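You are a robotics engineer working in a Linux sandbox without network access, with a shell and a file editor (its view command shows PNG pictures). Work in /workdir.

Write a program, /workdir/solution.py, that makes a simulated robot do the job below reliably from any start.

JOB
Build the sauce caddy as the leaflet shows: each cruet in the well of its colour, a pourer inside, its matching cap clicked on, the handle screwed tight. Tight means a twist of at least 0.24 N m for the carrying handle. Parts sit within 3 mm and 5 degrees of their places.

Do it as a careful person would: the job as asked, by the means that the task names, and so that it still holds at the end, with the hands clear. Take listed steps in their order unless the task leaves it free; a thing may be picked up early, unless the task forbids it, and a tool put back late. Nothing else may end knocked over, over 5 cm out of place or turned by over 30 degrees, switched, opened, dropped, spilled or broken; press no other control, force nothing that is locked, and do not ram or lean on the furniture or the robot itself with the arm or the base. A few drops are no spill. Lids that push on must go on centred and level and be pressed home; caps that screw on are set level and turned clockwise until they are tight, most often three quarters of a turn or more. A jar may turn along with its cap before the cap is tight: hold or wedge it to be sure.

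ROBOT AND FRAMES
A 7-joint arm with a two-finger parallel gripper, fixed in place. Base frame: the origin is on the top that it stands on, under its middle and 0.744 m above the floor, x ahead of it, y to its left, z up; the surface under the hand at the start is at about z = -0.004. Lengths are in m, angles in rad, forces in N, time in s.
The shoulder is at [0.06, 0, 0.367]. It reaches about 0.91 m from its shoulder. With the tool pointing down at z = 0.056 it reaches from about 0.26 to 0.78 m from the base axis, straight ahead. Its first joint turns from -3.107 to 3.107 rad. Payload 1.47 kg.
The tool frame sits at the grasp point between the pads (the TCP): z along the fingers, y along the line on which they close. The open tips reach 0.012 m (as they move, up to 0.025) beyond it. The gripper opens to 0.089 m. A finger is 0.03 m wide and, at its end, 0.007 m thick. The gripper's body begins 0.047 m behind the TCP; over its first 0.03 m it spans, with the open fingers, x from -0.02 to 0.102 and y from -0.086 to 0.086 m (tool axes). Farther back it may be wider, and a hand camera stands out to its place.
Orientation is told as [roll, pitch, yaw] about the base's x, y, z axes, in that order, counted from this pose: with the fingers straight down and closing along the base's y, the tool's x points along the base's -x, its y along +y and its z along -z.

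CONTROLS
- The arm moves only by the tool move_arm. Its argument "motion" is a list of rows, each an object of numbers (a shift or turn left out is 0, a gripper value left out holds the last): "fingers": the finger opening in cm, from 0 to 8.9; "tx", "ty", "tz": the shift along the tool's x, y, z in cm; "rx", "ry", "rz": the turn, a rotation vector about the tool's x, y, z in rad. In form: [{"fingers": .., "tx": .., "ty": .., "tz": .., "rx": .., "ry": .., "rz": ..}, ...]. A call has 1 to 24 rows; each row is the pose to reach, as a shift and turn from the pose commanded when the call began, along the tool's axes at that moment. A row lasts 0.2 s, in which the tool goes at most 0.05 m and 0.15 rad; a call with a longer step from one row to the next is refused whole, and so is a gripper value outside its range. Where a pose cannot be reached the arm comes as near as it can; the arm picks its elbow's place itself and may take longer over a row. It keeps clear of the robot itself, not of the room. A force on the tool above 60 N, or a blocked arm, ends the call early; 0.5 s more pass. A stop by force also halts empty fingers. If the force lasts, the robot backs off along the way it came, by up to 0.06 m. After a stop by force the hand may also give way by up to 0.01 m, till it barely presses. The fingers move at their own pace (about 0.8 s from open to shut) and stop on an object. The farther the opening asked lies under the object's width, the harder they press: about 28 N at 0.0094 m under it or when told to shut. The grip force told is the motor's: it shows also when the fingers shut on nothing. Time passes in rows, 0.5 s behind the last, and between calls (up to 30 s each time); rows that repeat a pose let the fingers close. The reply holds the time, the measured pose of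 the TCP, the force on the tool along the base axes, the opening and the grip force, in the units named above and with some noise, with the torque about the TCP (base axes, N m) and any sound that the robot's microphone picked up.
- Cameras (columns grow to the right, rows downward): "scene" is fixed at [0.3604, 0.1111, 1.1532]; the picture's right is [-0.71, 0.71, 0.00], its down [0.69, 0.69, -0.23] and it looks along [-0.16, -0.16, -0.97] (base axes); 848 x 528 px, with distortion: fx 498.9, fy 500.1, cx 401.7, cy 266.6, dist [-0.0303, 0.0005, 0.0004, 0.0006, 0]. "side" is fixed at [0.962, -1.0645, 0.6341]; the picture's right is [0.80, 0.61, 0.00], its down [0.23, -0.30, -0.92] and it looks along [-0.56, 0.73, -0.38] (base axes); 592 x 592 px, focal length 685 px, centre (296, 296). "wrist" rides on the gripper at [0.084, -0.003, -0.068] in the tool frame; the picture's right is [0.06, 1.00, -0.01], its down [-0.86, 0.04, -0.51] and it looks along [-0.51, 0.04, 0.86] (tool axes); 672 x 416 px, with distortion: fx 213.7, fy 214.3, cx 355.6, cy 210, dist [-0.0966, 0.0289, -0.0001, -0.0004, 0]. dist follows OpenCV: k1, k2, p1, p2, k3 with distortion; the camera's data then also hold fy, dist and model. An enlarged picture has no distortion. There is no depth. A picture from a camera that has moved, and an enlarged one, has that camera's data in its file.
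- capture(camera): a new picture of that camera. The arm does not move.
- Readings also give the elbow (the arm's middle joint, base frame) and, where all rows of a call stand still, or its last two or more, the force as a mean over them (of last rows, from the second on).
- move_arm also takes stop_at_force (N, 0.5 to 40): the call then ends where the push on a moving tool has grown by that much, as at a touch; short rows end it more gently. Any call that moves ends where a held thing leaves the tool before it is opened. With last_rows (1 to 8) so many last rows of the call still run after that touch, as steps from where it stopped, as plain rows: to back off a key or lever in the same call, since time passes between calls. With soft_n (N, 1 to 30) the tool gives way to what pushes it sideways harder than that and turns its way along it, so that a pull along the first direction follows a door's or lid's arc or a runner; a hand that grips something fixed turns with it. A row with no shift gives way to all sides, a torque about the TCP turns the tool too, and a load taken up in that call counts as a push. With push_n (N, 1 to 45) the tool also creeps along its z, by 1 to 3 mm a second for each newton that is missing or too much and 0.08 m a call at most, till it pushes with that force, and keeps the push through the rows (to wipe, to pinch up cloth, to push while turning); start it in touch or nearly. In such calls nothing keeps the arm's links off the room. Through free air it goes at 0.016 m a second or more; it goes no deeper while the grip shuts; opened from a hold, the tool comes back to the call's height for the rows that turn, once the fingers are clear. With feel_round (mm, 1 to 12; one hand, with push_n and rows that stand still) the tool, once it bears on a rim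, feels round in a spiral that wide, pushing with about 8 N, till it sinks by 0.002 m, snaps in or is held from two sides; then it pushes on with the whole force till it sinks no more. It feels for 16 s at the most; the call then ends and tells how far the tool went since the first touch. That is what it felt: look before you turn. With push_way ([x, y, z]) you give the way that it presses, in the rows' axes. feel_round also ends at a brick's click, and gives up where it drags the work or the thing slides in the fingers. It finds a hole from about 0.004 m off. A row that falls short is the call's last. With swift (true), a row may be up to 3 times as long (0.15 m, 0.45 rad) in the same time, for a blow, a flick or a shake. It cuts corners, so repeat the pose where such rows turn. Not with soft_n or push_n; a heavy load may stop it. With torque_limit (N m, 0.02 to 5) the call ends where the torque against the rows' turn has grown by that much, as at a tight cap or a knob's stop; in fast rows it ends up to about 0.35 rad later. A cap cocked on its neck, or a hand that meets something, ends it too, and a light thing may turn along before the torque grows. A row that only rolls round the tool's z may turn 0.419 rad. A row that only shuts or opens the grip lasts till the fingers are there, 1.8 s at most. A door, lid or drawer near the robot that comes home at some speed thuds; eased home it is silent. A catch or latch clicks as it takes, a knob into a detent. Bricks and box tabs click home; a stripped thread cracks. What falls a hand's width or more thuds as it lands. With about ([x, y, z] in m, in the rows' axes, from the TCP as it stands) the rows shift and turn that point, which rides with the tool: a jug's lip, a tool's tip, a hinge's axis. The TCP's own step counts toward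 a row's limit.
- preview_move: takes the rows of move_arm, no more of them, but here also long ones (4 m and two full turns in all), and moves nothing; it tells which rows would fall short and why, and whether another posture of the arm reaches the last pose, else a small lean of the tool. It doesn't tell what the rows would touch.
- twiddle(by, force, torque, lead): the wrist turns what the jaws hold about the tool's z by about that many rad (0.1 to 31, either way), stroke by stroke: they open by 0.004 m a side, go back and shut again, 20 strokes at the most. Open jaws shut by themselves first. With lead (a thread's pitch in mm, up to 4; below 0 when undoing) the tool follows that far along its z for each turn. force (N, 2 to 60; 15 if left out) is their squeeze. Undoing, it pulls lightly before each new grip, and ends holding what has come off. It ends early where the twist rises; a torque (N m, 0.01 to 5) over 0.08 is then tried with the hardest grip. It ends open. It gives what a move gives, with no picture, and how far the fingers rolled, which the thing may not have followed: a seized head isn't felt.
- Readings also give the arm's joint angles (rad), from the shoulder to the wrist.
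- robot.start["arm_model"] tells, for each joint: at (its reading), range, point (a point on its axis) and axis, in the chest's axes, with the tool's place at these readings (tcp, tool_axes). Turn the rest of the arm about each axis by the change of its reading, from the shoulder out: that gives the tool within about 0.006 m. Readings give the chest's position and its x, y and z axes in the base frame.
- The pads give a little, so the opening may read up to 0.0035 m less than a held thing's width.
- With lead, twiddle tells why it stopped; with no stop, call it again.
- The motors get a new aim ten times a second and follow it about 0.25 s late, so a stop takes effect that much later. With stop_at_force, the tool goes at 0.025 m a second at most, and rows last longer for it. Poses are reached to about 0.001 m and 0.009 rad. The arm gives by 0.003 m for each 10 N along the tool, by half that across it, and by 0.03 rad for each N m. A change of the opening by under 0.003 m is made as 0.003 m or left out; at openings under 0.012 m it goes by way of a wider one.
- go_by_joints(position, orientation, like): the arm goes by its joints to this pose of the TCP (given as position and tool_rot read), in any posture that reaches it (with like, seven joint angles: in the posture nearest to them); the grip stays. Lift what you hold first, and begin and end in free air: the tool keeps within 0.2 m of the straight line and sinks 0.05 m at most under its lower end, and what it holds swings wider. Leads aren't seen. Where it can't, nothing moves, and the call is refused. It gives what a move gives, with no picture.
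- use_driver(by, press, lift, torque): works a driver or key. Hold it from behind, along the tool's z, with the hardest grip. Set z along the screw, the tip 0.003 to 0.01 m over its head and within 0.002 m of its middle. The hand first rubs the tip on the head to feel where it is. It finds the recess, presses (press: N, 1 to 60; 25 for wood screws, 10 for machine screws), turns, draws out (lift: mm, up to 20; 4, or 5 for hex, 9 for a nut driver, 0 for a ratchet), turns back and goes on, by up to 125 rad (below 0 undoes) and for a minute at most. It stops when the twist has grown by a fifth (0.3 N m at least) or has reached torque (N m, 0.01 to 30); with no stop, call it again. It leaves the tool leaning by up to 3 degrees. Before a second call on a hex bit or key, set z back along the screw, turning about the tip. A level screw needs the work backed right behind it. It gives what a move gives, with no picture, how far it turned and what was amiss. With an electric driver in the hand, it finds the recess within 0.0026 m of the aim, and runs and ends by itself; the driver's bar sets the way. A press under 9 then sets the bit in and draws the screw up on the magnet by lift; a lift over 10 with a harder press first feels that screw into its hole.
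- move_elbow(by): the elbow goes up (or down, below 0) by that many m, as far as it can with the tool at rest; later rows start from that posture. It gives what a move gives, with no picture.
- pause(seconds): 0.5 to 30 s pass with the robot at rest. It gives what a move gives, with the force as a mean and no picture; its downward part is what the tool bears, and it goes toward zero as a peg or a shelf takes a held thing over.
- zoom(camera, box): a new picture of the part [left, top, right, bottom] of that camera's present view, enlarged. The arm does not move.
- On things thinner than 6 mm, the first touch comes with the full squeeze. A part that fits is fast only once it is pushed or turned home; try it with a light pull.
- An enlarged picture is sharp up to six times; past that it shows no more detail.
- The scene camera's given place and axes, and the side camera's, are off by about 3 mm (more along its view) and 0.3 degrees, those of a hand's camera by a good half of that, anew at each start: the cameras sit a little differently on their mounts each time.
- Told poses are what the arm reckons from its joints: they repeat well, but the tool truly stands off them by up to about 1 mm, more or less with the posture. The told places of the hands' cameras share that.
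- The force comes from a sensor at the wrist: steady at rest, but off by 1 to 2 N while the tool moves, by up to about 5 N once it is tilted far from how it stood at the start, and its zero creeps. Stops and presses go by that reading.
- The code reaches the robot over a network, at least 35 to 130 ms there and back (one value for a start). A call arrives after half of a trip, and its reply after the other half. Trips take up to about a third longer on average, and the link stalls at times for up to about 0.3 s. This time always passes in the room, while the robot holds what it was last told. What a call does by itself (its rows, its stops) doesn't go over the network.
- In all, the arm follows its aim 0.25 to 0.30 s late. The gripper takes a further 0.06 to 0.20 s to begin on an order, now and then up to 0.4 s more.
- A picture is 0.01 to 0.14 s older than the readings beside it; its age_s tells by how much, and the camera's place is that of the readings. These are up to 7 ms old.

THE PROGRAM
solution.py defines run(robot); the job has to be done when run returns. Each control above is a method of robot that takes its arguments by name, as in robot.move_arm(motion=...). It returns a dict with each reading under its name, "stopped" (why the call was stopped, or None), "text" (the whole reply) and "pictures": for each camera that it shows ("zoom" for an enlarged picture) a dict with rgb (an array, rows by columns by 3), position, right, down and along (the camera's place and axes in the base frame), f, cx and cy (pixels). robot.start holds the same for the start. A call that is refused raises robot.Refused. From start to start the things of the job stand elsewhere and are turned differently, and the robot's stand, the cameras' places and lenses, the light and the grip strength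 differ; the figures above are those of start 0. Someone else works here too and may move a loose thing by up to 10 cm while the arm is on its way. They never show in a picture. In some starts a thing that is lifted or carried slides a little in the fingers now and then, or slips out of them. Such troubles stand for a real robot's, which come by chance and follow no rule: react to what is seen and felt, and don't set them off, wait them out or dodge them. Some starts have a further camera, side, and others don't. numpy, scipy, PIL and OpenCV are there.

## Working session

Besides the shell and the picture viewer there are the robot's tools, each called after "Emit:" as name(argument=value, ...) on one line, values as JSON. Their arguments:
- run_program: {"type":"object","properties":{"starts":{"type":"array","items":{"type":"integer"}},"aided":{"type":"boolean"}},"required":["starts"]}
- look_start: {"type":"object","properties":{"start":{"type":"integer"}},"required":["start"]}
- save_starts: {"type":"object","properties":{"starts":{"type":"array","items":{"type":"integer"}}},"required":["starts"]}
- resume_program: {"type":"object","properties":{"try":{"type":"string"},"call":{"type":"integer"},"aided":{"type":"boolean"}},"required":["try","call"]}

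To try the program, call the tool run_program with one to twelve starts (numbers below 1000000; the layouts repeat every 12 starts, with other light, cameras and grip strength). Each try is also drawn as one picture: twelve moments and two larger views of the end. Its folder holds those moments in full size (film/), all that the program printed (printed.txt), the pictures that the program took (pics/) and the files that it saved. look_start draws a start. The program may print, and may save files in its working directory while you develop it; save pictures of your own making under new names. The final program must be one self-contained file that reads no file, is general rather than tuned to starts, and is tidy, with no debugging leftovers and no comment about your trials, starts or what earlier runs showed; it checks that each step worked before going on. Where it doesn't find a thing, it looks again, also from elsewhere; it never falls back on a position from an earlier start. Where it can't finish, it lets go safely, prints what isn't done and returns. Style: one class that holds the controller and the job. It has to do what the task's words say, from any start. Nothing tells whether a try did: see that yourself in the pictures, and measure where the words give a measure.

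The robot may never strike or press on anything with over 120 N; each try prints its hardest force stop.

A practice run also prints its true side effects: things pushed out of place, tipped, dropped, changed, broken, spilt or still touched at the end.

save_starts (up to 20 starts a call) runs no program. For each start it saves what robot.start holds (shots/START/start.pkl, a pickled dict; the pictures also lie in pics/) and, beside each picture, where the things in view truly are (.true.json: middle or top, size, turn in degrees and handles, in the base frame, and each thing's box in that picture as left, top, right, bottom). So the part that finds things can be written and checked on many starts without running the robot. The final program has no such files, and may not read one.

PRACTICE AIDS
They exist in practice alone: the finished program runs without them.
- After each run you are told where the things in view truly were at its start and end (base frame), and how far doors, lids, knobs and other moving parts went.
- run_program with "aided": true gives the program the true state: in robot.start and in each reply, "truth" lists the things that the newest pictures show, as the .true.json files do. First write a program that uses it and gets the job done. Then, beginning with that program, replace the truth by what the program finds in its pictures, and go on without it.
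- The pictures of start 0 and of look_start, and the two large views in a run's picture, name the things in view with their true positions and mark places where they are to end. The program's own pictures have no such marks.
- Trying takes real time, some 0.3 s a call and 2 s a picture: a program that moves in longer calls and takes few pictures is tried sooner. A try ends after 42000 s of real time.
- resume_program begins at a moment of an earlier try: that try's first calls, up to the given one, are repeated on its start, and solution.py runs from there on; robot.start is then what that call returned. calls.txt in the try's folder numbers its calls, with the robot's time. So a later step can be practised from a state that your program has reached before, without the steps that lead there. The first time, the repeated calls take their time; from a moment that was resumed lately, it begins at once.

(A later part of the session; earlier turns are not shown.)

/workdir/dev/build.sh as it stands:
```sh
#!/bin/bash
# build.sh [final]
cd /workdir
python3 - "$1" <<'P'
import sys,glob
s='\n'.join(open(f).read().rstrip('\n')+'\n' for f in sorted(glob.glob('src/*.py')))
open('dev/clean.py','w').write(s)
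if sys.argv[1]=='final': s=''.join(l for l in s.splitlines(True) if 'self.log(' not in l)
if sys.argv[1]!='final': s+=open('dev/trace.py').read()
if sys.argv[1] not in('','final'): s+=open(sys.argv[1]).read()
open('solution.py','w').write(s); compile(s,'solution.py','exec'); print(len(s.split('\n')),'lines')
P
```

```bash
cd /workdir && cat src/40_survey.py
```

```text
    # ------------------------------------------------------------------ taking stock

    def look_wide(self):
        """Two pictures that together cover the table on one side of the hand."""
        camera = self.tool @ np.linalg.inv(self.first_view.tool) @ self.first_view.told
        return [self.look(self.apply(camera, (side, -0.19, 1)), 0.83) for side in (-0.42, 0.42)]

    def overview(self, position, twist):
        self.cruise(self.path(self.stance(self.tool), np.array([*position[:2], LOOKOUT_HEIGHT, twist, 0])))
        return self.look_wide()

    def find_base(self, position):
        """Finds the base, and roughly the kit's size, by looking round from over a place."""
        for twist in (0.0, 1.5, 2.9, -1.5):
            best = []
            for view in self.overview(position, twist):
                for self.scale in np.arange(0.88, 1.13, 0.04):
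                    for pose in self.likely_poses(view, "base", RESTS["base"][0], position, 0.5, 1):
                        base = self.fit(view, SimpleNamespace(kind="base", pose=pose), 0.002, rise=0.01)
                        best.append((base.score * min(1, base.shown + 0.3), self.scale, base))
            merit, self.scale, base = max(best, key=lambda entry: entry[0], default=(0, 1.0, None))
            if merit > 0.5:
                return base
        raise RuntimeError("the base was not found")

    def measure_base(self):
        """Views the base from all sides, which also tells the table's height and the camera's true seat."""
        position = self.tool[:3, 3]
        for _ in range(4):
            base = self.find_base(position)
            position, views = base.pose[:3, 3], []
            for distance, twist, lean in ((0.28, -1.2, 0), (0.16, -2.2, 0.3), (0.1, -1, 0), (0.13, 0, -0.4),
                                          (0.16, 1, 0), (0.1, 2.2, 0.3), (0.28, 1.5, 0)):
                pose = self.backed(self.tool_pose(position + 0.045 * UP, twist, lean), distance)
                self.cruise(self.path(self.stance(self.tool), self.stance(pose)))
                views.append(self.look(position + 0.02 * UP, 0.22))
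                seen = self.fit(views[-1], base, 0.012, rise=0.01, tilt=0.01)
                if seen.score < PLAIN["base"]:
                    break
            else:
                for search in (0.012, 0.004, 0.002):
                    fits = [self.fit(view, base, search, rise=0.01, tilt=0.01) for view in views]
                    base.pose = self.fit_mount(base.pose, fits)
                fits = [self.fit(view, base, 0.002) for view in views]
                if max(np.linalg.norm((fit.pose - base.pose)[:3, 3]) for fit in fits) < 0.0015:
                    self.table = base.pose[2, 3]
                    self.base = self.appraise(views, base, ())
                    self.parts, self.wells = [self.base], dict(zip(self.name_colours(self.base.paint), WELLS))
                    return
        raise RuntimeError("the base could not be measured")

    @staticmethod
    def name_colours(paints):
        """Gives each of five paints another of the five colours."""
        misfit = ((np.vstack(paints)[:, None] - [PAINTS[colour] for colour in COLOURS]) ** 2).sum(2)
        return [COLOURS[k] for k in linear_sum_assignment(misfit)[1]]

    @staticmethod
    def shared_area(one, other):
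        """How much of the table (mm^2) two sets of points both cover."""
        one, other = (cv2.convexHull(np.float32(points[:, :2] * 1e3)) for points in (one, other))
        return cv2.intersectConvexConvex(one, other)[0]

    def overlap(self, one, other):
        """Whether two parts would take up the same piece of the table."""
        both = self.surface(one), self.surface(other)
        return self.shared_area(*both) > 0.2 * min(ConvexHull(points[:, :2] * 1e3).volume for points in both)

    def find_parts(self):
        """Finds all loose parts and tells their colours apart."""
        views, middle = [], self.bearing(self.base.pose[:3, 3])
        for aside, twist in ((-0.65, 1.57), (-0.65, -1.57), (0, -1.57), (0, 1.57), (0.7, 1.57), (0.7, -1.57)):
            views += self.overview(SHOULDER + 0.38 * np.array([np.cos(middle + aside), np.sin(middle + aside)]), twist)
        missing, seen = self.sort_out(views)
        self.map_bare_table(views)
        self.find_leaflet(views)
        views.clear()
        self.map_work_area()
        for kind in missing:
            part = SimpleNamespace(kind=kind, pose=self.base.pose, colour=None, seat=None, lost=True, paint=None)
            hints = [hint for hint in seen if hint.kind == kind and self.may_be(part, hint)]
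            if not any(self.inspect(part, spot) for spot in self.promising_spots(hints)[:3]):
                self.search(part, nearby=False)
            self.parts.append(part)
            self.map_work_area()
        for kind in ("cruet", "cap"):
            five = [part for part in self.parts if part.kind == kind]
            for part, colour in zip(five, self.name_colours([part.paint for part in five])):
                part.colour = colour

    def sort_out(self, views):
        """Takes the best sightings that can all be true at once; gives the kinds still missing and all sightings."""
        missing = [kind for kind, _ in STEPS]
        seen = [part for kind in HANDLING for part in self.sightings(
            views, kind, self.base.pose[:3, 3], 0.7, missing.count(kind) + 2, upset=False)]
        for part in sorted(seen, key=lambda part: -part.score - 0.1 * (part.kind in ("handle", "cruet"))):
            if part.kind in missing and part.score > PLAIN[part.kind] and not any(
                    self.overlap(part, other) for other in self.parts):
                self.parts.append(part)
                missing.remove(part.kind)
        return missing, seen

    def on_leaflet(self, places, across, up):
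        """Points on the leaflet at shares of its width and height.

        A place tells how far its foot and its two sides are from the base's middle, and in which direction it stands.
        """
        foot, right, left, way = places.T[..., None]
        rise = up * (left - right) * LEAFLET_HEIGHT
        spots = (foot + rise * np.cos(LEAFLET_SLOPE) + 1j * (right + across * (left - right))) * np.exp(1j * way)
        return np.dstack([spots.real, spots.imag, rise * np.sin(LEAFLET_SLOPE)]) + self.base.pose[:3, 3]

    def rate_leaflets(self, views, places, margin):
        """For each place, how much lighter and yellower it is just inside the leaflet's lower half than outside."""
        shares = np.linspace(0.04, 0.96, 12)
        outline = np.array([[*shares, *np.repeat([0, 1], 12)], [*np.zeros(12), *np.tile(shares / 2, 2)]]) - 0.5
        rims = np.array([self.on_leaflet(places, *(0.5 + outline * size)) for size in (1 - margin, 1 + margin)])
        merits = np.zeros(len(places))
        for view in views:
            pixels, tint = self.project(view, rims), self.tint(cv2.blur(view.rgb, (3, 3)))
            _, yellower, lighter = (self.sample(tint, pixels[0]) - self.sample(tint, pixels[1])).T
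            contrast = np.clip(lighter + 4 * yellower, 0, 0.4) * (lighter > -0.05)
            merits += ((contrast.T - 0.1) * ((pixels > 0) & (pixels < view.size)).all((0, 3))).sum(1)
        return merits

    def find_leaflet(self, views):
        """Finds the leaflet's stand, which the hand could topple, and keeps points on its face and its sides."""
        foot, aside, way = np.mgrid[0.1:0.4:0.015, -0.2:0.2:0.025, 0:2 * np.pi:0.08].reshape(3, -1)
        places = np.column_stack([foot, aside - 0.21, aside + 0.21, way])
        places = places[np.argsort(self.rate_leaflets(views, places, 0.09))[-6:]]
        feet = np.mgrid[-0.02:0.02:0.001, 0:1, 0:1, -0.08:0.08:0.005].reshape(4, -1).T
        widths = np.mgrid[0:1, -0.09:0.09:0.003, -0.09:0.09:0.003, 0:1].reshape(4, -1).T
        for place, (changes, margin) in itertools.product(places, ((feet, 0.02), (widths, 0.015), (feet, 0.012))):
            place += changes[self.rate_leaflets(views, place + changes, margin).argmax()]
        merits = self.rate_leaflets(views, places, 0.03)
        self.log("LEAFLET", places[merits.argmax()], np.diff(places[merits.argmax()])[1], merits.max())
        if merits.max() > 15:
            face = self.on_leaflet(places, *np.mgrid[0:1:32j, 0:1:24j].reshape(2, -1))[merits.argmax()]
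            sides = np.r_[face[:24], face[-24:]]
            self.leaflet = np.vstack([face, *np.linspace(sides, sides * [1, 1, 0] + self.table * UP, 8)])

    def map_work_area(self):
        """Notes the area over which the kit lies, and where in it the hand has room."""
        points = np.vstack([SHOULDER] + [self.surface(part)[:, :2] for part in self.parts])
        self.work_area = ConvexHull(points).equations
        places = np.array([SHOULDER + radius * np.array([np.cos(angle), np.sin(angle)])
                           for radius in np.arange(0.31, 0.53, 0.035) for angle in np.arange(-2, 2, 0.035 / radius)])
        beyond = self.beyond_work_area(places)
        self.roomy_places = places[beyond <= max(-0.05, np.sort(beyond)[15])]

    def map_bare_table(self, views):
        """Keeps of some views only what in them looks like the table round the parts."""
        tints = (self.tint(cv2.blur(view.rgb, (5, 5))) for view in views)
        if not self.overviews:
            beside = np.vstack([self.ring_round(part, 0.1 if part is self.base else 0.04) for part in self.parts])
            self.table_tints = np.vstack([self.tint(self.sample(
                cv2.blur(view.rgb, (5, 5)), self.project(view, beside)[None])[0][self.in_sight(view, beside)])
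                for view in views])
        usual = np.median(self.table_tints, axis=0)
        spread = np.maximum(5 * np.median(abs(self.table_tints - usual), axis=0), [0.04, 0.06, 0.2])
        for view, tint in zip(views, tints):
            bare = np.uint8(cv2.blur(np.float32((abs(tint - usual) < spread).all(2)), (15, 15)) > 0.8)
            camera = {key: value for key, value in vars(view).items() if key not in ("rgb", "slopes", "field")}
            self.overviews.append(SimpleNamespace(**camera, bare=bare))
```

```bash
cd /workdir && dev/build.sh final && awk 'length>120' solution.py | wc -l; grep -c "self.log\|_log\|open(" solution.py; grep -n "print(" solution.py; python3 -m pyflakes solution.py 2>&1 | head; cp solution.py dev/final_041.py; cp -r src dev/src_041; df -h /workdir | tail -1
```

```text
1670 lines
0
0
1628:        print(f"Trying again: {upset}.")
1638:            print(f"While backing off, {upset}.")
1661:            print("The caddy is built.")
1664:            print(f"Stopped: {trouble}. Not done:", ", ".join(f"{colour or 'the'} {kind}" for kind, colour in to_do))
python3.13: No module named pyflakes
/dev/vda        252G   15G   67G  18% /
```

Emit:
run_program(starts=[604802,604803,604804,604805,604806,604807,604808,604809,604810,604811])

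```text
start 604802: the program ran to its end; ended at 1069 s after 770 calls; force stops 0; side effects: none; picture: runs/041_start604802/film.png
truly, at the start (base frame, m): round caddy base middle [0.311, -0.114, 0.036], turned -99.0 degrees; steel sleeve middle [0.435, -0.227, 0.012], turned -29.0 degrees; five-ring guard middle [0.472, -0.394, 0.007], turned -62.0 degrees; white cruet middle [0.328, 0.039, 0.037], turned -116.0 degrees; pourer middle [0.135, -0.48, 0.013], turned -58.0 degrees; black cruet middle [0.399, 0.235, 0.037], turned 7.0 degrees; pourer middle [0.349, 0.101, 0.013], turned -21.0 degrees; yellow cruet middle [0.425, 0.03, 0.037], turned 143.0 degrees; pourer middle [0.236, -0.453, 0.013], turned 144.0 degrees; red cruet middle [0.417, 0.094, 0.037], turned -34.0 degrees; pourer middle [0.195, -0.26, 0.013], turned -170.0 degrees; green cruet middle [0.227, 0.01, 0.037], turned -36.0 degrees; pourer middle [0.25, 0.196, 0.013], turned 74.0 degrees; carrying handle middle [0.251, -0.396, 0.015], turned -30.0 degrees; white cruet cap middle [0.008, -0.341, 0.015], turned -89.0 degrees; black cruet cap middle [0.111, -0.247, 0.015], turned 134.0 degrees
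truly, at the end (base frame, m): round caddy base middle [0.312, -0.114, 0.036], turned -99.0 degrees; steel sleeve middle [0.312, -0.114, 0.03], turned 2.0 degrees; five-ring guard middle [0.313, -0.12, 0.05], turned -171.0 degrees; white cruet middle [0.369, -0.124, 0.054], turned 179.0 degrees; pourer middle [0.369, -0.124, 0.096], turned -110.0 degrees; black cruet middle [0.338, -0.063, 0.054], turned -41.0 degrees; yellow cruet middle [0.271, -0.075, 0.054], turned 171.0 degrees; pourer middle [0.338, -0.064, 0.096], turned -127.0 degrees; red cruet middle [0.261, -0.141, 0.054], turned 22.0 degrees; pourer middle [0.322, -0.171, 0.096], turned 148.0 degrees; green cruet middle [0.322, -0.171, 0.054], turned -78.0 degrees; pourer middle [0.271, -0.075, 0.096], turned 96.0 degrees; carrying handle middle [0.312, -0.114, 0.103], turned -62.0 degrees; white cruet cap middle [0.369, -0.124, 0.1], turned -109.0 degrees; black cruet cap middle [0.338, -0.063, 0.1], turned 87.0 degrees; yellow cruet cap middle [0.271, -0.075, 0.1], turned -14.0 degrees
The caddy is built.

start 604803: the program ran to its end; ended at 1079 s after 773 calls; force stops 0; side effects: none; picture: runs/041_start604803/film.png
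truly, at the start (base frame, m): round caddy base middle [0.279, -0.288, 0.039], turned -84.0 degrees; steel sleeve middle [0.37, -0.455, 0.013], turned 180.0 degrees; five-ring guard middle [0.325, -0.575, 0.008], turned -18.0 degrees; white cruet middle [0.277, 0.015, 0.04], turned -112.0 degrees; pourer middle [0.097, -0.485, 0.015], turned -22.0 degrees; black cruet middle [0.223, -0.105, 0.04], turned -93.0 degrees; pourer middle [0.149, -0.682, 0.015], turned 55.0 degrees; yellow cruet middle [0.397, -0.189, 0.04], turned -25.0 degrees; pourer middle [0.144, -0.377, 0.015], turned -78.0 degrees; red cruet middle [0.153, -0.166, 0.04], turned 153.0 degrees; pourer middle [0.299, -0.069, 0.015], turned -109.0 degrees; green cruet middle [0.443, -0.07, 0.04], turned 15.0 degrees; pourer middle [0.116, -0.255, 0.015], turned 156.0 degrees; carrying handle middle [0.405, -0.358, 0.016], turned -114.0 degrees; white cruet cap middle [0.297, 0.123, 0.017], turned 179.0 degrees; black cruet cap middle [0.141, -0.564, 0.017], turned 141.0 degrees
truly, at the end (base frame, m): round caddy base middle [0.279, -0.288, 0.039], turned -84.0 degrees; steel sleeve middle [0.279, -0.288, 0.032], turned -12.0 degrees; five-ring guard middle [0.285, -0.287, 0.055], turned -84.0 degrees; white cruet middle [0.341, -0.282, 0.059], turned -162.0 degrees; pourer middle [0.293, -0.226, 0.105], turned 48.0 degrees; black cruet middle [0.293, -0.227, 0.059], turned -9.0 degrees; pourer middle [0.341, -0.282, 0.105], turned -12.0 degrees; yellow cruet middle [0.226, -0.257, 0.059], turned 110.0 degrees; pourer middle [0.305, -0.345, 0.105], turned -24.0 degrees; red cruet middle [0.232, -0.33, 0.059], turned 66.0 degrees; pourer middle [0.227, -0.257, 0.105], turned 107.0 degrees; green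 cruet middle [0.304, -0.344, 0.059], turned -175.0 degrees; pourer middle [0.232, -0.33, 0.105], turned 102.0 degrees; carrying handle middle [0.279, -0.288, 0.111], turned 88.0 degrees; white cruet cap middle [0.341, -0.282, 0.109], turned 87.0 degrees; black cruet cap middle [0.293, -0.227, 0.109], turned -65.0 degrees
The caddy is built.

start 604804: the program ran to its end; ended at 824 s after 481 calls; force stops 1, the hardest at 60 N; side effects: none; picture: runs/041_start604804/film.png
truly, at the start (base frame, m): round caddy base middle [0.303, -0.292, 0.03], turned -99.0 degrees; steel sleeve middle [0.089, -0.513, 0.005], turned -5.0 degrees; five-ring guard middle [0.397, -0.59, 0.0], turned 6.0 degrees; white cruet middle [0.251, -0.433, 0.031], turned 65.0 degrees; pourer middle [0.207, -0.558, 0.006], turned -147.0 degrees; black cruet middle [0.275, -0.018, 0.031], turned 98.0 degrees; pourer middle [0.155, -0.204, 0.006], turned 141.0 degrees; yellow cruet middle [0.339, 0.081, 0.031], turned -119.0 degrees; pourer middle [0.413, 0.067, 0.006], turned -86.0 degrees; red cruet middle [0.35, -0.13, 0.031], turned 174.0 degrees; pourer middle [0.371, -0.475, 0.006], turned -15.0 degrees; green cruet middle [0.184, -0.056, 0.031], turned -116.0 degrees; pourer middle [0.144, -0.452, 0.006], turned 26.0 degrees; carrying handle middle [-0.028, -0.569, 0.008], turned 156.0 degrees; white cruet cap middle [0.108, -0.366, 0.008], turned -113.0 degrees; black cruet cap middle [0.423, -0.064, 0.008], turned -51.0 degrees
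truly, at the end (base frame, m): round caddy base middle [0.303, -0.292, 0.03], turned -99.0 degrees; steel sleeve middle [0.302, -0.291, 0.023], turned 32.0 degrees; five-ring guard middle [0.397, -0.59, 0.0], turned 6.0 degrees; white cruet middle [0.361, -0.302, 0.049], turned 14.0 degrees; pourer middle [0.207, -0.558, 0.006], turned -147.0 degrees; black cruet middle [0.33, -0.239, 0.049], turned 10.0 degrees; pourer middle [0.155, -0.204, 0.006], turned 141.0 degrees; yellow cruet middle [0.259, -0.25, 0.049], turned 46.0 degrees; pourer middle [0.413, 0.067, 0.006], turned -86.0 degrees; red cruet middle [0.249, -0.319, 0.049], turned -8.0 degrees; pourer middle [0.371, -0.475, 0.006], turned -15.0 degrees; green cruet middle [0.317, -0.332, 0.039], turned 173.0 degrees; pourer middle [0.144, -0.452, 0.006], turned 26.0 degrees; carrying handle middle [-0.028, -0.569, 0.008], turned 156.0 degrees; white cruet cap middle [0.108, -0.366, 0.008], turned -113.0 degrees; black cruet cap middle [0.423, -0.064, 0.008], turned -51.0 degrees
Trying again: the hand did not get where it was sent.
Trying again: the cruet slipped out of the fingers.
Trying again: the hand did not get where it was sent.
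Trying again: the cruet slipped out of the fingers.
Stopped: the cruet was not found. Not done: white cruet, the guard, the handle, green pourer, red pourer, yellow pourer, black pourer, white pourer, green cap, red cap, yellow cap, black cap, white cap

start 604805: the program ran to its end; ended at 1056 s after 708 calls; force stops 0; side effects: none; picture: runs/041_start604805/film.png
truly, at the start (base frame, m): round caddy base middle [0.29, -0.291, 0.027], turned -87.0 degrees; steel sleeve middle [0.153, -0.375, 0.004], turned 67.0 degrees; five-ring guard middle [0.321, -0.539, -0.001], turned -124.0 degrees; white cruet middle [0.155, -0.292, 0.028], turned -148.0 degrees; pourer middle [0.186, -0.508, 0.005], turned -75.0 degrees; black cruet middle [0.363, 0.145, 0.028], turned 145.0 degrees; pourer middle [0.375, 0.006, 0.005], turned 158.0 degrees; yellow cruet middle [0.426, -0.031, 0.028], turned -126.0 degrees; pourer middle [0.526, 0.124, 0.005], turned -167.0 degrees; red cruet middle [0.378, -0.147, 0.028], turned -89.0 degrees; pourer middle [0.044, -0.472, 0.005], turned 178.0 degrees; green cruet middle [0.516, -0.015, 0.028], turned 5.0 degrees; pourer middle [0.124, -0.514, 0.005], turned -95.0 degrees; carrying handle middle [0.248, -0.417, 0.006], turned 178.0 degrees; white cruet cap middle [0.054, -0.163, 0.007], turned 28.0 degrees; black cruet cap middle [0.427, -0.31, 0.007], turned 23.0 degrees
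truly, at the end (base frame, m): round caddy base middle [0.291, -0.291, 0.027], turned -87.0 degrees; steel sleeve middle [0.29, -0.291, 0.021], turned 76.0 degrees; five-ring guard middle [0.287, -0.295, 0.041], turned 129.0 degrees; white cruet middle [0.346, -0.289, 0.045], turned 51.0 degrees; pourer middle [0.311, -0.344, 0.086], turned -143.0 degrees; black cruet middle [0.305, -0.239, 0.045], turned 93.0 degrees; pourer middle [0.305, -0.239, 0.086], turned 65.0 degrees; yellow cruet middle [0.245, -0.261, 0.045], turned 160.0 degrees; red cruet middle [0.246, -0.327, 0.045], turned 37.0 degrees; pourer middle [0.245, -0.261, 0.086], turned -170.0 degrees; green cruet middle [0.311, -0.344, 0.045], turned -168.0 degrees; pourer middle [0.246, -0.327, 0.086], turned 71.0 degrees; carrying handle middle [0.291, -0.291, 0.092], turned -39.0 degrees; white cruet cap middle [0.346, -0.289, 0.089], turned 143.0 degrees; black cruet cap middle [0.305, -0.239, 0.089], turned 54.0 degrees; yellow cruet cap middle [0.245, -0.261, 0.089], turned -51.0 degrees
Trying again: the pourer is not where it was.
The caddy is built.

start 604806: the program ran to its end; ended at 1432 s after 909 calls; force stops 0; side effects: none; picture: runs/041_start604806/film.png
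truly, at the start (base frame, m): round caddy base middle [0.305, -0.252, 0.03], turned -104.0 degrees; steel sleeve middle [0.39, -0.388, 0.006], turned -179.0 degrees; five-ring guard middle [0.391, -0.528, 0.001], turned 27.0 degrees; white cruet middle [0.32, -0.074, 0.032], turned -45.0 degrees; pourer middle [0.138, -0.23, 0.007], turned -56.0 degrees; black cruet middle [0.404, 0.182, 0.032], turned 98.0 degrees; pourer middle [0.459, -0.279, 0.007], turned -100.0 degrees; yellow cruet middle [0.321, -0.005, 0.032], turned 96.0 degrees; pourer middle [0.234, 0.126, 0.007], turned 84.0 degrees; red cruet middle [0.426, -0.192, 0.032], turned -161.0 degrees; pourer middle [0.086, -0.466, 0.007], turned 122.0 degrees; green cruet middle [0.391, 0.009, 0.032], turned -80.0 degrees; pourer middle [0.328, -0.389, 0.007], turned 110.0 degrees; carrying handle middle [0.039, -0.583, 0.009], turned 105.0 degrees; white cruet cap middle [0.454, -0.021, 0.009], turned 98.0 degrees; black cruet cap middle [0.433, -0.406, 0.009], turned -65.0 degrees
truly, at the end (base frame, m): round caddy base middle [0.257, -0.218, 0.03], turned -103.0 degrees; steel sleeve middle [0.257, -0.219, 0.024], turned -180.0 degrees; five-ring guard middle [0.253, -0.214, 0.046], turned 40.0 degrees; white cruet middle [0.315, -0.232, 0.05], turned 92.0 degrees; pourer middle [0.261, -0.279, 0.094], turned 26.0 degrees; black cruet middle [0.288, -0.168, 0.05], turned -163.0 degrees; pourer middle [0.219, -0.173, 0.094], turned 60.0 degrees; yellow cruet middle [0.219, -0.173, 0.05], turned 84.0 degrees; pourer middle [0.315, -0.232, 0.094], turned 124.0 degrees; red cruet middle [0.202, -0.242, 0.05], turned -175.0 degrees; pourer middle [0.289, -0.167, 0.094], turned -138.0 degrees; green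 cruet middle [0.261, -0.279, 0.05], turned 164.0 degrees; pourer middle [0.202, -0.242, 0.094], turned 4.0 degrees; carrying handle middle [0.257, -0.218, 0.1], turned 171.0 degrees; white cruet cap middle [0.315, -0.232, 0.098], turned -36.0 degrees; black cruet cap middle [0.288, -0.168, 0.098], turned -12.0 degrees
Trying again: the sleeve slipped out of the fingers.
The caddy is built.

start 604807: the program ran to its end; ended at 1115 s after 704 calls; force stops 0; side effects: none; picture: runs/041_start604807/film.png
truly, at the start (base frame, m): round caddy base middle [0.296, -0.285, 0.034], turned -104.0 degrees; steel sleeve middle [0.419, -0.132, 0.01], turned 139.0 degrees; five-ring guard middle [0.391, -0.565, 0.005], turned -89.0 degrees; white cruet middle [0.423, -0.35, 0.035], turned 112.0 degrees; pourer middle [0.211, -0.487, 0.011], turned -75.0 degrees; black cruet middle [0.102, -0.235, 0.035], turned -5.0 degrees; pourer middle [0.169, -0.305, 0.011], turned -140.0 degrees; yellow cruet middle [0.367, 0.143, 0.035], turned -112.0 degrees; pourer middle [0.253, -0.165, 0.011], turned -12.0 degrees; red cruet middle [0.4, 0.017, 0.035], turned -118.0 degrees; pourer middle [0.277, -0.111, 0.011], turned -25.0 degrees; green cruet middle [0.203, -0.037, 0.035], turned -51.0 degrees; pourer middle [0.13, -0.484, 0.011], turned -57.0 degrees; carrying handle middle [0.052, -0.433, 0.013], turned 172.0 degrees; white cruet cap middle [0.135, -0.587, 0.013], turned 4.0 degrees; black cruet cap middle [0.256, -0.529, 0.013], turned 105.0 degrees
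truly, at the end (base frame, m): round caddy base middle [0.296, -0.286, 0.034], turned -104.0 degrees; steel sleeve middle [0.295, -0.286, 0.028], turned -119.0 degrees; five-ring guard middle [0.292, -0.282, 0.049], turned 39.0 degrees; white cruet middle [0.352, -0.301, 0.053], turned 163.0 degrees; pourer middle [0.328, -0.237, 0.096], turned 30.0 degrees; black cruet middle [0.328, -0.237, 0.053], turned 103.0 degrees; pourer middle [0.301, -0.345, 0.096], turned -19.0 degrees; yellow cruet middle [0.259, -0.24, 0.053], turned -94.0 degrees; pourer middle [0.242, -0.308, 0.096], turned 103.0 degrees; red cruet middle [0.242, -0.308, 0.053], turned 129.0 degrees; pourer middle [0.258, -0.24, 0.096], turned 158.0 degrees; green cruet middle [0.301, -0.345, 0.053], turned -110.0 degrees; pourer middle [0.352, -0.301, 0.096], turned -18.0 degrees; carrying handle middle [0.296, -0.286, 0.102], turned -16.0 degrees; white cruet cap middle [0.352, -0.301, 0.1], turned 136.0 degrees; black cruet cap middle [0.328, -0.237, 0.1], turned 48.0 degrees
The caddy is built.

start 604808: the program ran to its end; ended at 957 s after 660 calls; force stops 0; side effects: none; picture: runs/041_start604808/film.png
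truly, at the start (base frame, m): round caddy base middle [0.261, -0.309, 0.025], turned 111.0 degrees; steel sleeve middle [0.502, -0.052, 0.002], turned 81.0 degrees; five-ring guard middle [0.376, -0.554, -0.002], turned -99.0 degrees; white cruet middle [0.404, -0.115, 0.026], turned -167.0 degrees; pourer middle [0.045, -0.588, 0.004], turned 43.0 degrees; black cruet middle [0.347, -0.117, 0.026], turned 119.0 degrees; pourer middle [0.234, -0.599, 0.004], turned -43.0 degrees; yellow cruet middle [0.242, -0.064, 0.026], turned -107.0 degrees; pourer middle [0.27, 0.015, 0.004], turned 81.0 degrees; red cruet middle [0.082, -0.2, 0.026], turned 26.0 degrees; pourer middle [0.376, 0.033, 0.004], turned 33.0 degrees; green cruet middle [0.342, -0.03, 0.026], turned -49.0 degrees; pourer middle [0.096, -0.262, 0.004], turned -128.0 degrees; carrying handle middle [0.016, -0.484, 0.005], turned -42.0 degrees; white cruet cap middle [0.076, -0.383, 0.006], turned -147.0 degrees; black cruet cap middle [0.116, -0.641, 0.006], turned -7.0 degrees
truly, at the end (base frame, m): round caddy base middle [0.261, -0.309, 0.025], turned 111.0 degrees; steel sleeve middle [0.261, -0.309, 0.019], turned -79.0 degrees; five-ring guard middle [0.267, -0.311, 0.039], turned -105.0 degrees; white cruet middle [0.211, -0.33, 0.043], turned 0.0 degrees; pourer middle [0.264, -0.365, 0.083], turned -51.0 degrees; black cruet middle [0.264, -0.365, 0.043], turned -23.0 degrees; pourer middle [0.292, -0.265, 0.083], turned 7.0 degrees; yellow cruet middle [0.314, -0.322, 0.043], turned -155.0 degrees; pourer middle [0.314, -0.322, 0.083], turned 62.0 degrees; red cruet middle [0.291, -0.264, 0.043], turned 140.0 degrees; green cruet middle [0.227, -0.267, 0.043], turned -83.0 degrees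; pourer middle [0.227, -0.267, 0.083], turned -111.0 degrees; carrying handle middle [0.261, -0.309, 0.089], turned 28.0 degrees; white cruet cap middle [0.211, -0.33, 0.087], turned 165.0 degrees; black cruet cap middle [0.264, -0.365, 0.087], turned 95.0 degrees; yellow cruet cap middle [0.314, -0.322, 0.087], turned -130.0 degrees
The caddy is built.

start 604809: the program ran to its end; ended at 1093 s after 735 calls; force stops 0; side effects: none; picture: runs/041_start604809/film.png
truly, at the start (base frame, m): round caddy base middle [0.31, 0.123, 0.038], turned -32.0 degrees; steel sleeve middle [0.158, 0.064, 0.012], turned 101.0 degrees; five-ring guard middle [0.534, -0.042, 0.007], turned -32.0 degrees; white cruet middle [0.27, 0.349, 0.039], turned -29.0 degrees; pourer middle [0.497, -0.255, 0.014], turned 154.0 degrees; black cruet middle [0.178, 0.16, 0.039], turned 105.0 degrees; pourer middle [-0.044, 0.376, 0.014], turned -70.0 degrees; yellow cruet middle [0.17, 0.38, 0.039], turned -46.0 degrees; pourer middle [0.4, -0.171, 0.014], turned -14.0 degrees; red cruet middle [0.214, -0.171, 0.039], turned 69.0 degrees; pourer middle [0.161, 0.433, 0.014], turned 152.0 degrees; green cruet middle [0.157, 0.266, 0.039], turned -118.0 degrees; pourer middle [0.437, 0.204, 0.014], turned -41.0 degrees; carrying handle middle [0.23, -0.055, 0.016], turned -31.0 degrees; white cruet cap middle [0.493, -0.172, 0.016], turned -72.0 degrees; black cruet cap middle [0.211, 0.232, 0.016], turned -75.0 degrees
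truly, at the end (base frame, m): round caddy base middle [0.311, 0.123, 0.038], turned -32.0 degrees; steel sleeve middle [0.311, 0.123, 0.031], turned -136.0 degrees; five-ring guard middle [0.306, 0.127, 0.054], turned 40.0 degrees; white cruet middle [0.344, 0.176, 0.058], turned -74.0 degrees; pourer middle [0.271, 0.171, 0.103], turned -105.0 degrees; black cruet middle [0.271, 0.171, 0.058], turned -166.0 degrees; yellow cruet middle [0.253, 0.101, 0.058], turned 62.0 degrees; pourer middle [0.316, 0.062, 0.103], turned -75.0 degrees; red cruet middle [0.316, 0.062, 0.058], turned -102.0 degrees; green cruet middle [0.371, 0.109, 0.058], turned -91.0 degrees; pourer middle [0.371, 0.109, 0.103], turned 43.0 degrees; carrying handle middle [0.311, 0.123, 0.11], turned 39.0 degrees; white cruet cap middle [0.344, 0.176, 0.107], turned -79.0 degrees; black cruet cap middle [0.271, 0.171, 0.107], turned -92.0 degrees; yellow cruet cap middle [0.253, 0.101, 0.107], turned -100.0 degrees; red cruet cap middle [0.316, 0.062, 0.107], turned -75.0 degrees
Trying again: the hand did not get where it was sent.
The caddy is built.

start 604810: the program ran to its end; ended at 1016 s after 676 calls; force stops 0; side effects: none; picture: runs/041_start604810/film.png
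truly, at the start (base frame, m): round caddy base middle [0.33, -0.128, 0.031], turned -9.0 degrees; steel sleeve middle [0.174, -0.241, 0.008], turned -11.0 degrees; five-ring guard middle [0.368, -0.403, 0.004], turned -99.0 degrees; white cruet middle [0.439, 0.134, 0.032], turned -22.0 degrees; pourer middle [0.175, -0.415, 0.01], turned 64.0 degrees; black cruet middle [0.33, 0.005, 0.032], turned -115.0 degrees; pourer middle [0.252, -0.006, 0.01], turned -55.0 degrees; yellow cruet middle [0.164, 0.113, 0.032], turned -11.0 degrees; pourer middle [0.283, -0.271, 0.01], turned 163.0 degrees; red cruet middle [0.403, 0.28, 0.032], turned -15.0 degrees; pourer middle [0.229, -0.433, 0.01], turned 14.0 degrees; green cruet middle [0.304, 0.069, 0.032], turned -84.0 degrees; pourer middle [0.146, -0.164, 0.01], turned -103.0 degrees; carrying handle middle [0.196, -0.321, 0.011], turned 41.0 degrees; white cruet cap middle [0.405, -0.021, 0.012], turned 91.0 degrees; black cruet cap middle [0.107, -0.349, 0.012], turned -118.0 degrees
truly, at the end (base frame, m): round caddy base middle [0.32, -0.124, 0.031], turned -9.0 degrees; steel sleeve middle [0.319, -0.124, 0.025], turned 98.0 degrees; five-ring guard middle [0.325, -0.123, 0.045], turned -82.0 degrees; white cruet middle [0.328, -0.07, 0.049], turned 73.0 degrees; pourer middle [0.328, -0.07, 0.089], turned 14.0 degrees; black cruet middle [0.272, -0.1, 0.049], turned 141.0 degrees; pourer middle [0.373, -0.115, 0.089], turned -33.0 degrees; yellow cruet middle [0.282, -0.163, 0.049], turned -166.0 degrees; pourer middle [0.345, -0.174, 0.089], turned 129.0 degrees; red cruet middle [0.345, -0.173, 0.049], turned -35.0 degrees; pourer middle [0.272, -0.1, 0.089], turned -1.0 degrees; green cruet middle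 [0.373, -0.115, 0.049], turned 15.0 degrees; pourer middle [0.281, -0.163, 0.089], turned -159.0 degrees; carrying handle middle [0.32, -0.124, 0.095], turned 180.0 degrees; white cruet cap middle [0.328, -0.07, 0.093], turned 114.0 degrees; black cruet cap middle [0.272, -0.1, 0.093], turned -117.0 degrees
The caddy is built.

start 604811: the program ran to its end; ended at 1054 s after 714 calls; force stops 0; side effects: none; picture: runs/041_start604811/film.png
truly, at the start (base frame, m): round caddy base middle [0.422, 0.032, 0.026], turned -60.0 degrees; steel sleeve middle [0.463, -0.155, 0.004], turned -23.0 degrees; five-ring guard middle [0.634, -0.071, -0.001], turned -43.0 degrees; white cruet middle [0.368, 0.213, 0.027], turned -11.0 degrees; pourer middle [0.404, -0.152, 0.005], turned 106.0 degrees; black cruet middle [0.095, 0.273, 0.027], turned 61.0 degrees; pourer middle [0.429, -0.285, 0.005], turned 12.0 degrees; yellow cruet middle [0.203, 0.04, 0.027], turned -118.0 degrees; pourer middle [0.626, -0.267, 0.005], turned -47.0 degrees; red cruet middle [0.258, -0.093, 0.027], turned -46.0 degrees; pourer middle [0.227, 0.287, 0.005], turned -65.0 degrees; green cruet middle [0.274, 0.172, 0.027], turned -74.0 degrees; pourer middle [0.251, 0.226, 0.005], turned 23.0 degrees; carrying handle middle [0.371, -0.373, 0.007], turned -30.0 degrees; white cruet cap middle [0.539, -0.205, 0.007], turned -77.0 degrees; black cruet cap middle [0.31, -0.276, 0.007], turned -9.0 degrees
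truly, at the end (base frame, m): round caddy base middle [0.422, 0.032, 0.026], turned -60.0 degrees; steel sleeve middle [0.423, 0.032, 0.02], turned 63.0 degrees; five-ring guard middle [0.42, 0.028, 0.04], turned 156.0 degrees; white cruet middle [0.468, 0.06, 0.044], turned -55.0 degrees; pourer middle [0.463, -0.003, 0.083], turned 123.0 degrees; black cruet middle [0.412, 0.084, 0.044], turned 78.0 degrees; pourer middle [0.369, 0.037, 0.083], turned 12.0 degrees; yellow cruet middle [0.369, 0.037, 0.044], turned 11.0 degrees; pourer middle [0.469, 0.06, 0.083], turned -32.0 degrees; red cruet middle [0.401, -0.017, 0.044], turned -161.0 degrees; pourer middle [0.412, 0.084, 0.083], turned -163.0 degrees; green cruet middle [0.463, -0.003, 0.044], turned -166.0 degrees; pourer middle [0.401, -0.017, 0.083], turned 30.0 degrees; carrying handle middle [0.422, 0.032, 0.089], turned -4.0 degrees; white cruet cap middle [0.468, 0.06, 0.087], turned -62.0 degrees; black cruet cap middle [0.412, 0.084, 0.087], turned 60.0 degrees
The caddy is built.
```

```bash
cd /workdir && python3 dev/ends.py 041; ls runs/041_start604804 runs/041_start604804/pics | head -30; head -c 1500 runs/041_start604804/calls.txt; cat dev/v.py dev/ends.py
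```

```text
runs/041_start604804:
calls.txt
film
film.png
pics
printed.txt
solution.py

runs/041_start604804/pics:
000_scene.json
000_scene.png
000_side.json
000_side.png
000_wrist.json
000_wrist.png
007_zoom.json
007_zoom.png
008_zoom.json
008_zoom.png
015_zoom.json
015_zoom.png
017_zoom.json
017_zoom.png
020_zoom.json
020_zoom.png
023_zoom.json
023_zoom.png
026_zoom.json
026_zoom.png
028_zoom.json
1 2.5 s move_arm
2 4.3 s move_arm
3 6.2 s move_arm
4 8.1 s move_arm
5 8.9 s move_arm
6 8.9 s zoom
7 9.1 s zoom
8 23.6 s move_arm
9 24.8 s move_arm
10 26.9 s move_arm
11 28.8 s go_by_joints
12 28.9 s zoom
13 31.8 s move_arm
14 31.9 s zoom
15 35.0 s move_arm
16 35.1 s zoom
17 38.0 s move_arm
18 39.0 s go_by_joints
19 39.1 s zoom
20 42.0 s move_arm
21 42.1 s zoom
22 45.2 s move_arm
23 45.2 s zoom
24 47.7 s move_arm
25 47.8 s zoom
26 51.0 s move_arm
27 52.9 s go_by_joints
28 54.9 s move_arm
29 55.0 s zoom
30 55.1 s zoom
31 58.1 s move_arm
32 60.1 s go_by_joints
33 63.3 s move_arm
34 64.4 s go_by_joints
35 64.5 s zoom
36 64.6 s zoom
37 66.6 s move_arm
38 67.8 s move_arm
39 67.9 s zoom
40 68.0 s zoom
41 71.1 s move_arm
42 73.0 s go_by_joints
43 76.2 s move_arm
44 77.4 s go_by_joints
45 77.5 s zoom
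46 77.6 s zoom
47 78.8 s move_arm
48 80.9 s move_arm
49 82.8 s go_by_joints
50 82.9 s zoom
51 83.0 s zoom
52 86.1 s move_arm
53 89.3 s move_arm
54 90.4 s go_by_joints
55 90.5 s zoom
56 90.6 s zoom
57 120.7 s preview_move
58 122.5 s move_arm
59 124.5 s move_arm
60 125.5 s go_by_joints
61 127.3 s move_arm
62 129.5 s move_arm
63 130.5 s go_by_joints
64 130.6 s zoom
65 133.9 s move_arm
66 134.0 s zoom
67 135.9 s move_arm
68 137.1 s move_arm
69 138.4 s move_arm
70 139.4 s move_arm
71 139.5 s zoom
72 139.8 s preview_move
73 140.9 s move_arm
74 142.9 s move_arm
75 144.7 s move_arm
76 144.8 s zoom
77 145.0 s zoom
78 146.1 s move_arm
79 148.1 s move_arm
80 153.3 s move_arm
81 154.6 s move_arm
82 1import sys,os; os.environ['OMP_NUM_THREADS']='1'; sys.path.insert(0,'/workdir/dev')
from common import *
exec(open('/workdir/dev/clean.py').read())
np.set_printoptions(precision=3,suppress=True,linewidth=200)
_C={}
def views(run):
    if run not in _C: _C[run]=pickle.load(open(glob.glob(f'/workdir/runs/{run.replace("_","_start")}/views.pkl')[0],'rb'))
    return _C[run]
def state(run,n):
    d=views(run)[n]; b=CaddyBuilder.__new__(CaddyBuilder); b.tool=d['tool']; b.gap=d['gap']; b.mount_fix=d['fix']; b.scale=d['scale']; b.table=d['table']; b.held=None
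    b.parts=[]
    for k,c,P,h,seat in d['parts']:
        b.parts.append(SimpleNamespace(kind=k,colour=c,pose=P,seat=seat))
        if h: b.held=b.parts[-1]; b.grip=np.linalg.inv(b.tool)@P
    b.base=b.parts[0] if b.parts else None; b.log=lambda *a:None
    v=b.view_of(dict(d,rgb=cv2.imdecode(d['rgb'],1))); v.fits=d['fits']; v.n=n
    return b,v
def overlay(b,v,parts,z=1.5,others=()):
    im=cv2.resize(v.rgb[:,:,::-1].astype(np.uint8),None,fx=z,fy=z,interpolation=cv2.INTER_CUBIC)
    for p in parts:
        P,W,_=b.edges_seen(v,p,others)
        for u in (b.project(v,b.apply(p.pose,P))+.5)*z-.5: cv2.circle(im,(int(u[0]*16),int(u[1]*16)),10,(255,0,255),-1,cv2.LINE_AA,4)
    return im
def grid(ims,cols,out='/tmp/v.png'):
    while len(ims)%cols: ims.append(ims[0]*0)
    cv2.imwrite(out,np.vstack([np.hstack(ims[i:i+cols]) for i in range(0,len(ims),cols)]))
if __name__=='__main__':
    ims=[]; A=[(a.split(':')[0],n) for a in sys.argv[1:] for n in a.split(':')[1].split(',')]
    z=1.4 if len(A)==1 else 1 if len(A)<5 else .7
    for run,n in A:
        b,v=state(run,int(n.rstrip('r')))
        im=overlay(b,v,[] if n[-1]=='r' else [SimpleNamespace(kind=f[0],pose=f[2]) for f in v.fits],z)
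        cv2.putText(im,f'{run}:{n} '+' '.join('%.2f'%f[3] for f in v.fits),(5,18),0,.55,(0,255,255),2); ims.append(im)
    grid(ims,1 if len(A)==1 else 2 if len(A)<5 else 3)
import sys,glob,cv2,numpy as np
ims=[]
for d in sorted(glob.glob(f'runs/{sys.argv[1]}_*')):
    f=cv2.imread(d+'/film.png'); a=cv2.resize(f[f.shape[0]-398:,640:],(640,398))
    z=sorted(glob.glob(d+'/pics/*_zoom.png'),key=lambda p:int(p.split('/')[-1].split('_')[0]))[-2]
    b=cv2.resize(cv2.imread(z),(640,398))
    cv2.putText(b,d.split('start')[1],(8,30),0,1,(0,0,255),2); ims.append(b)
while len(ims)%3: ims.append(ims[0]*0)
cv2.imwrite('/tmp/ends.png',np.vstack([np.hstack(ims[k:k+3]) for k in range(0,len(ims),3)]))
```

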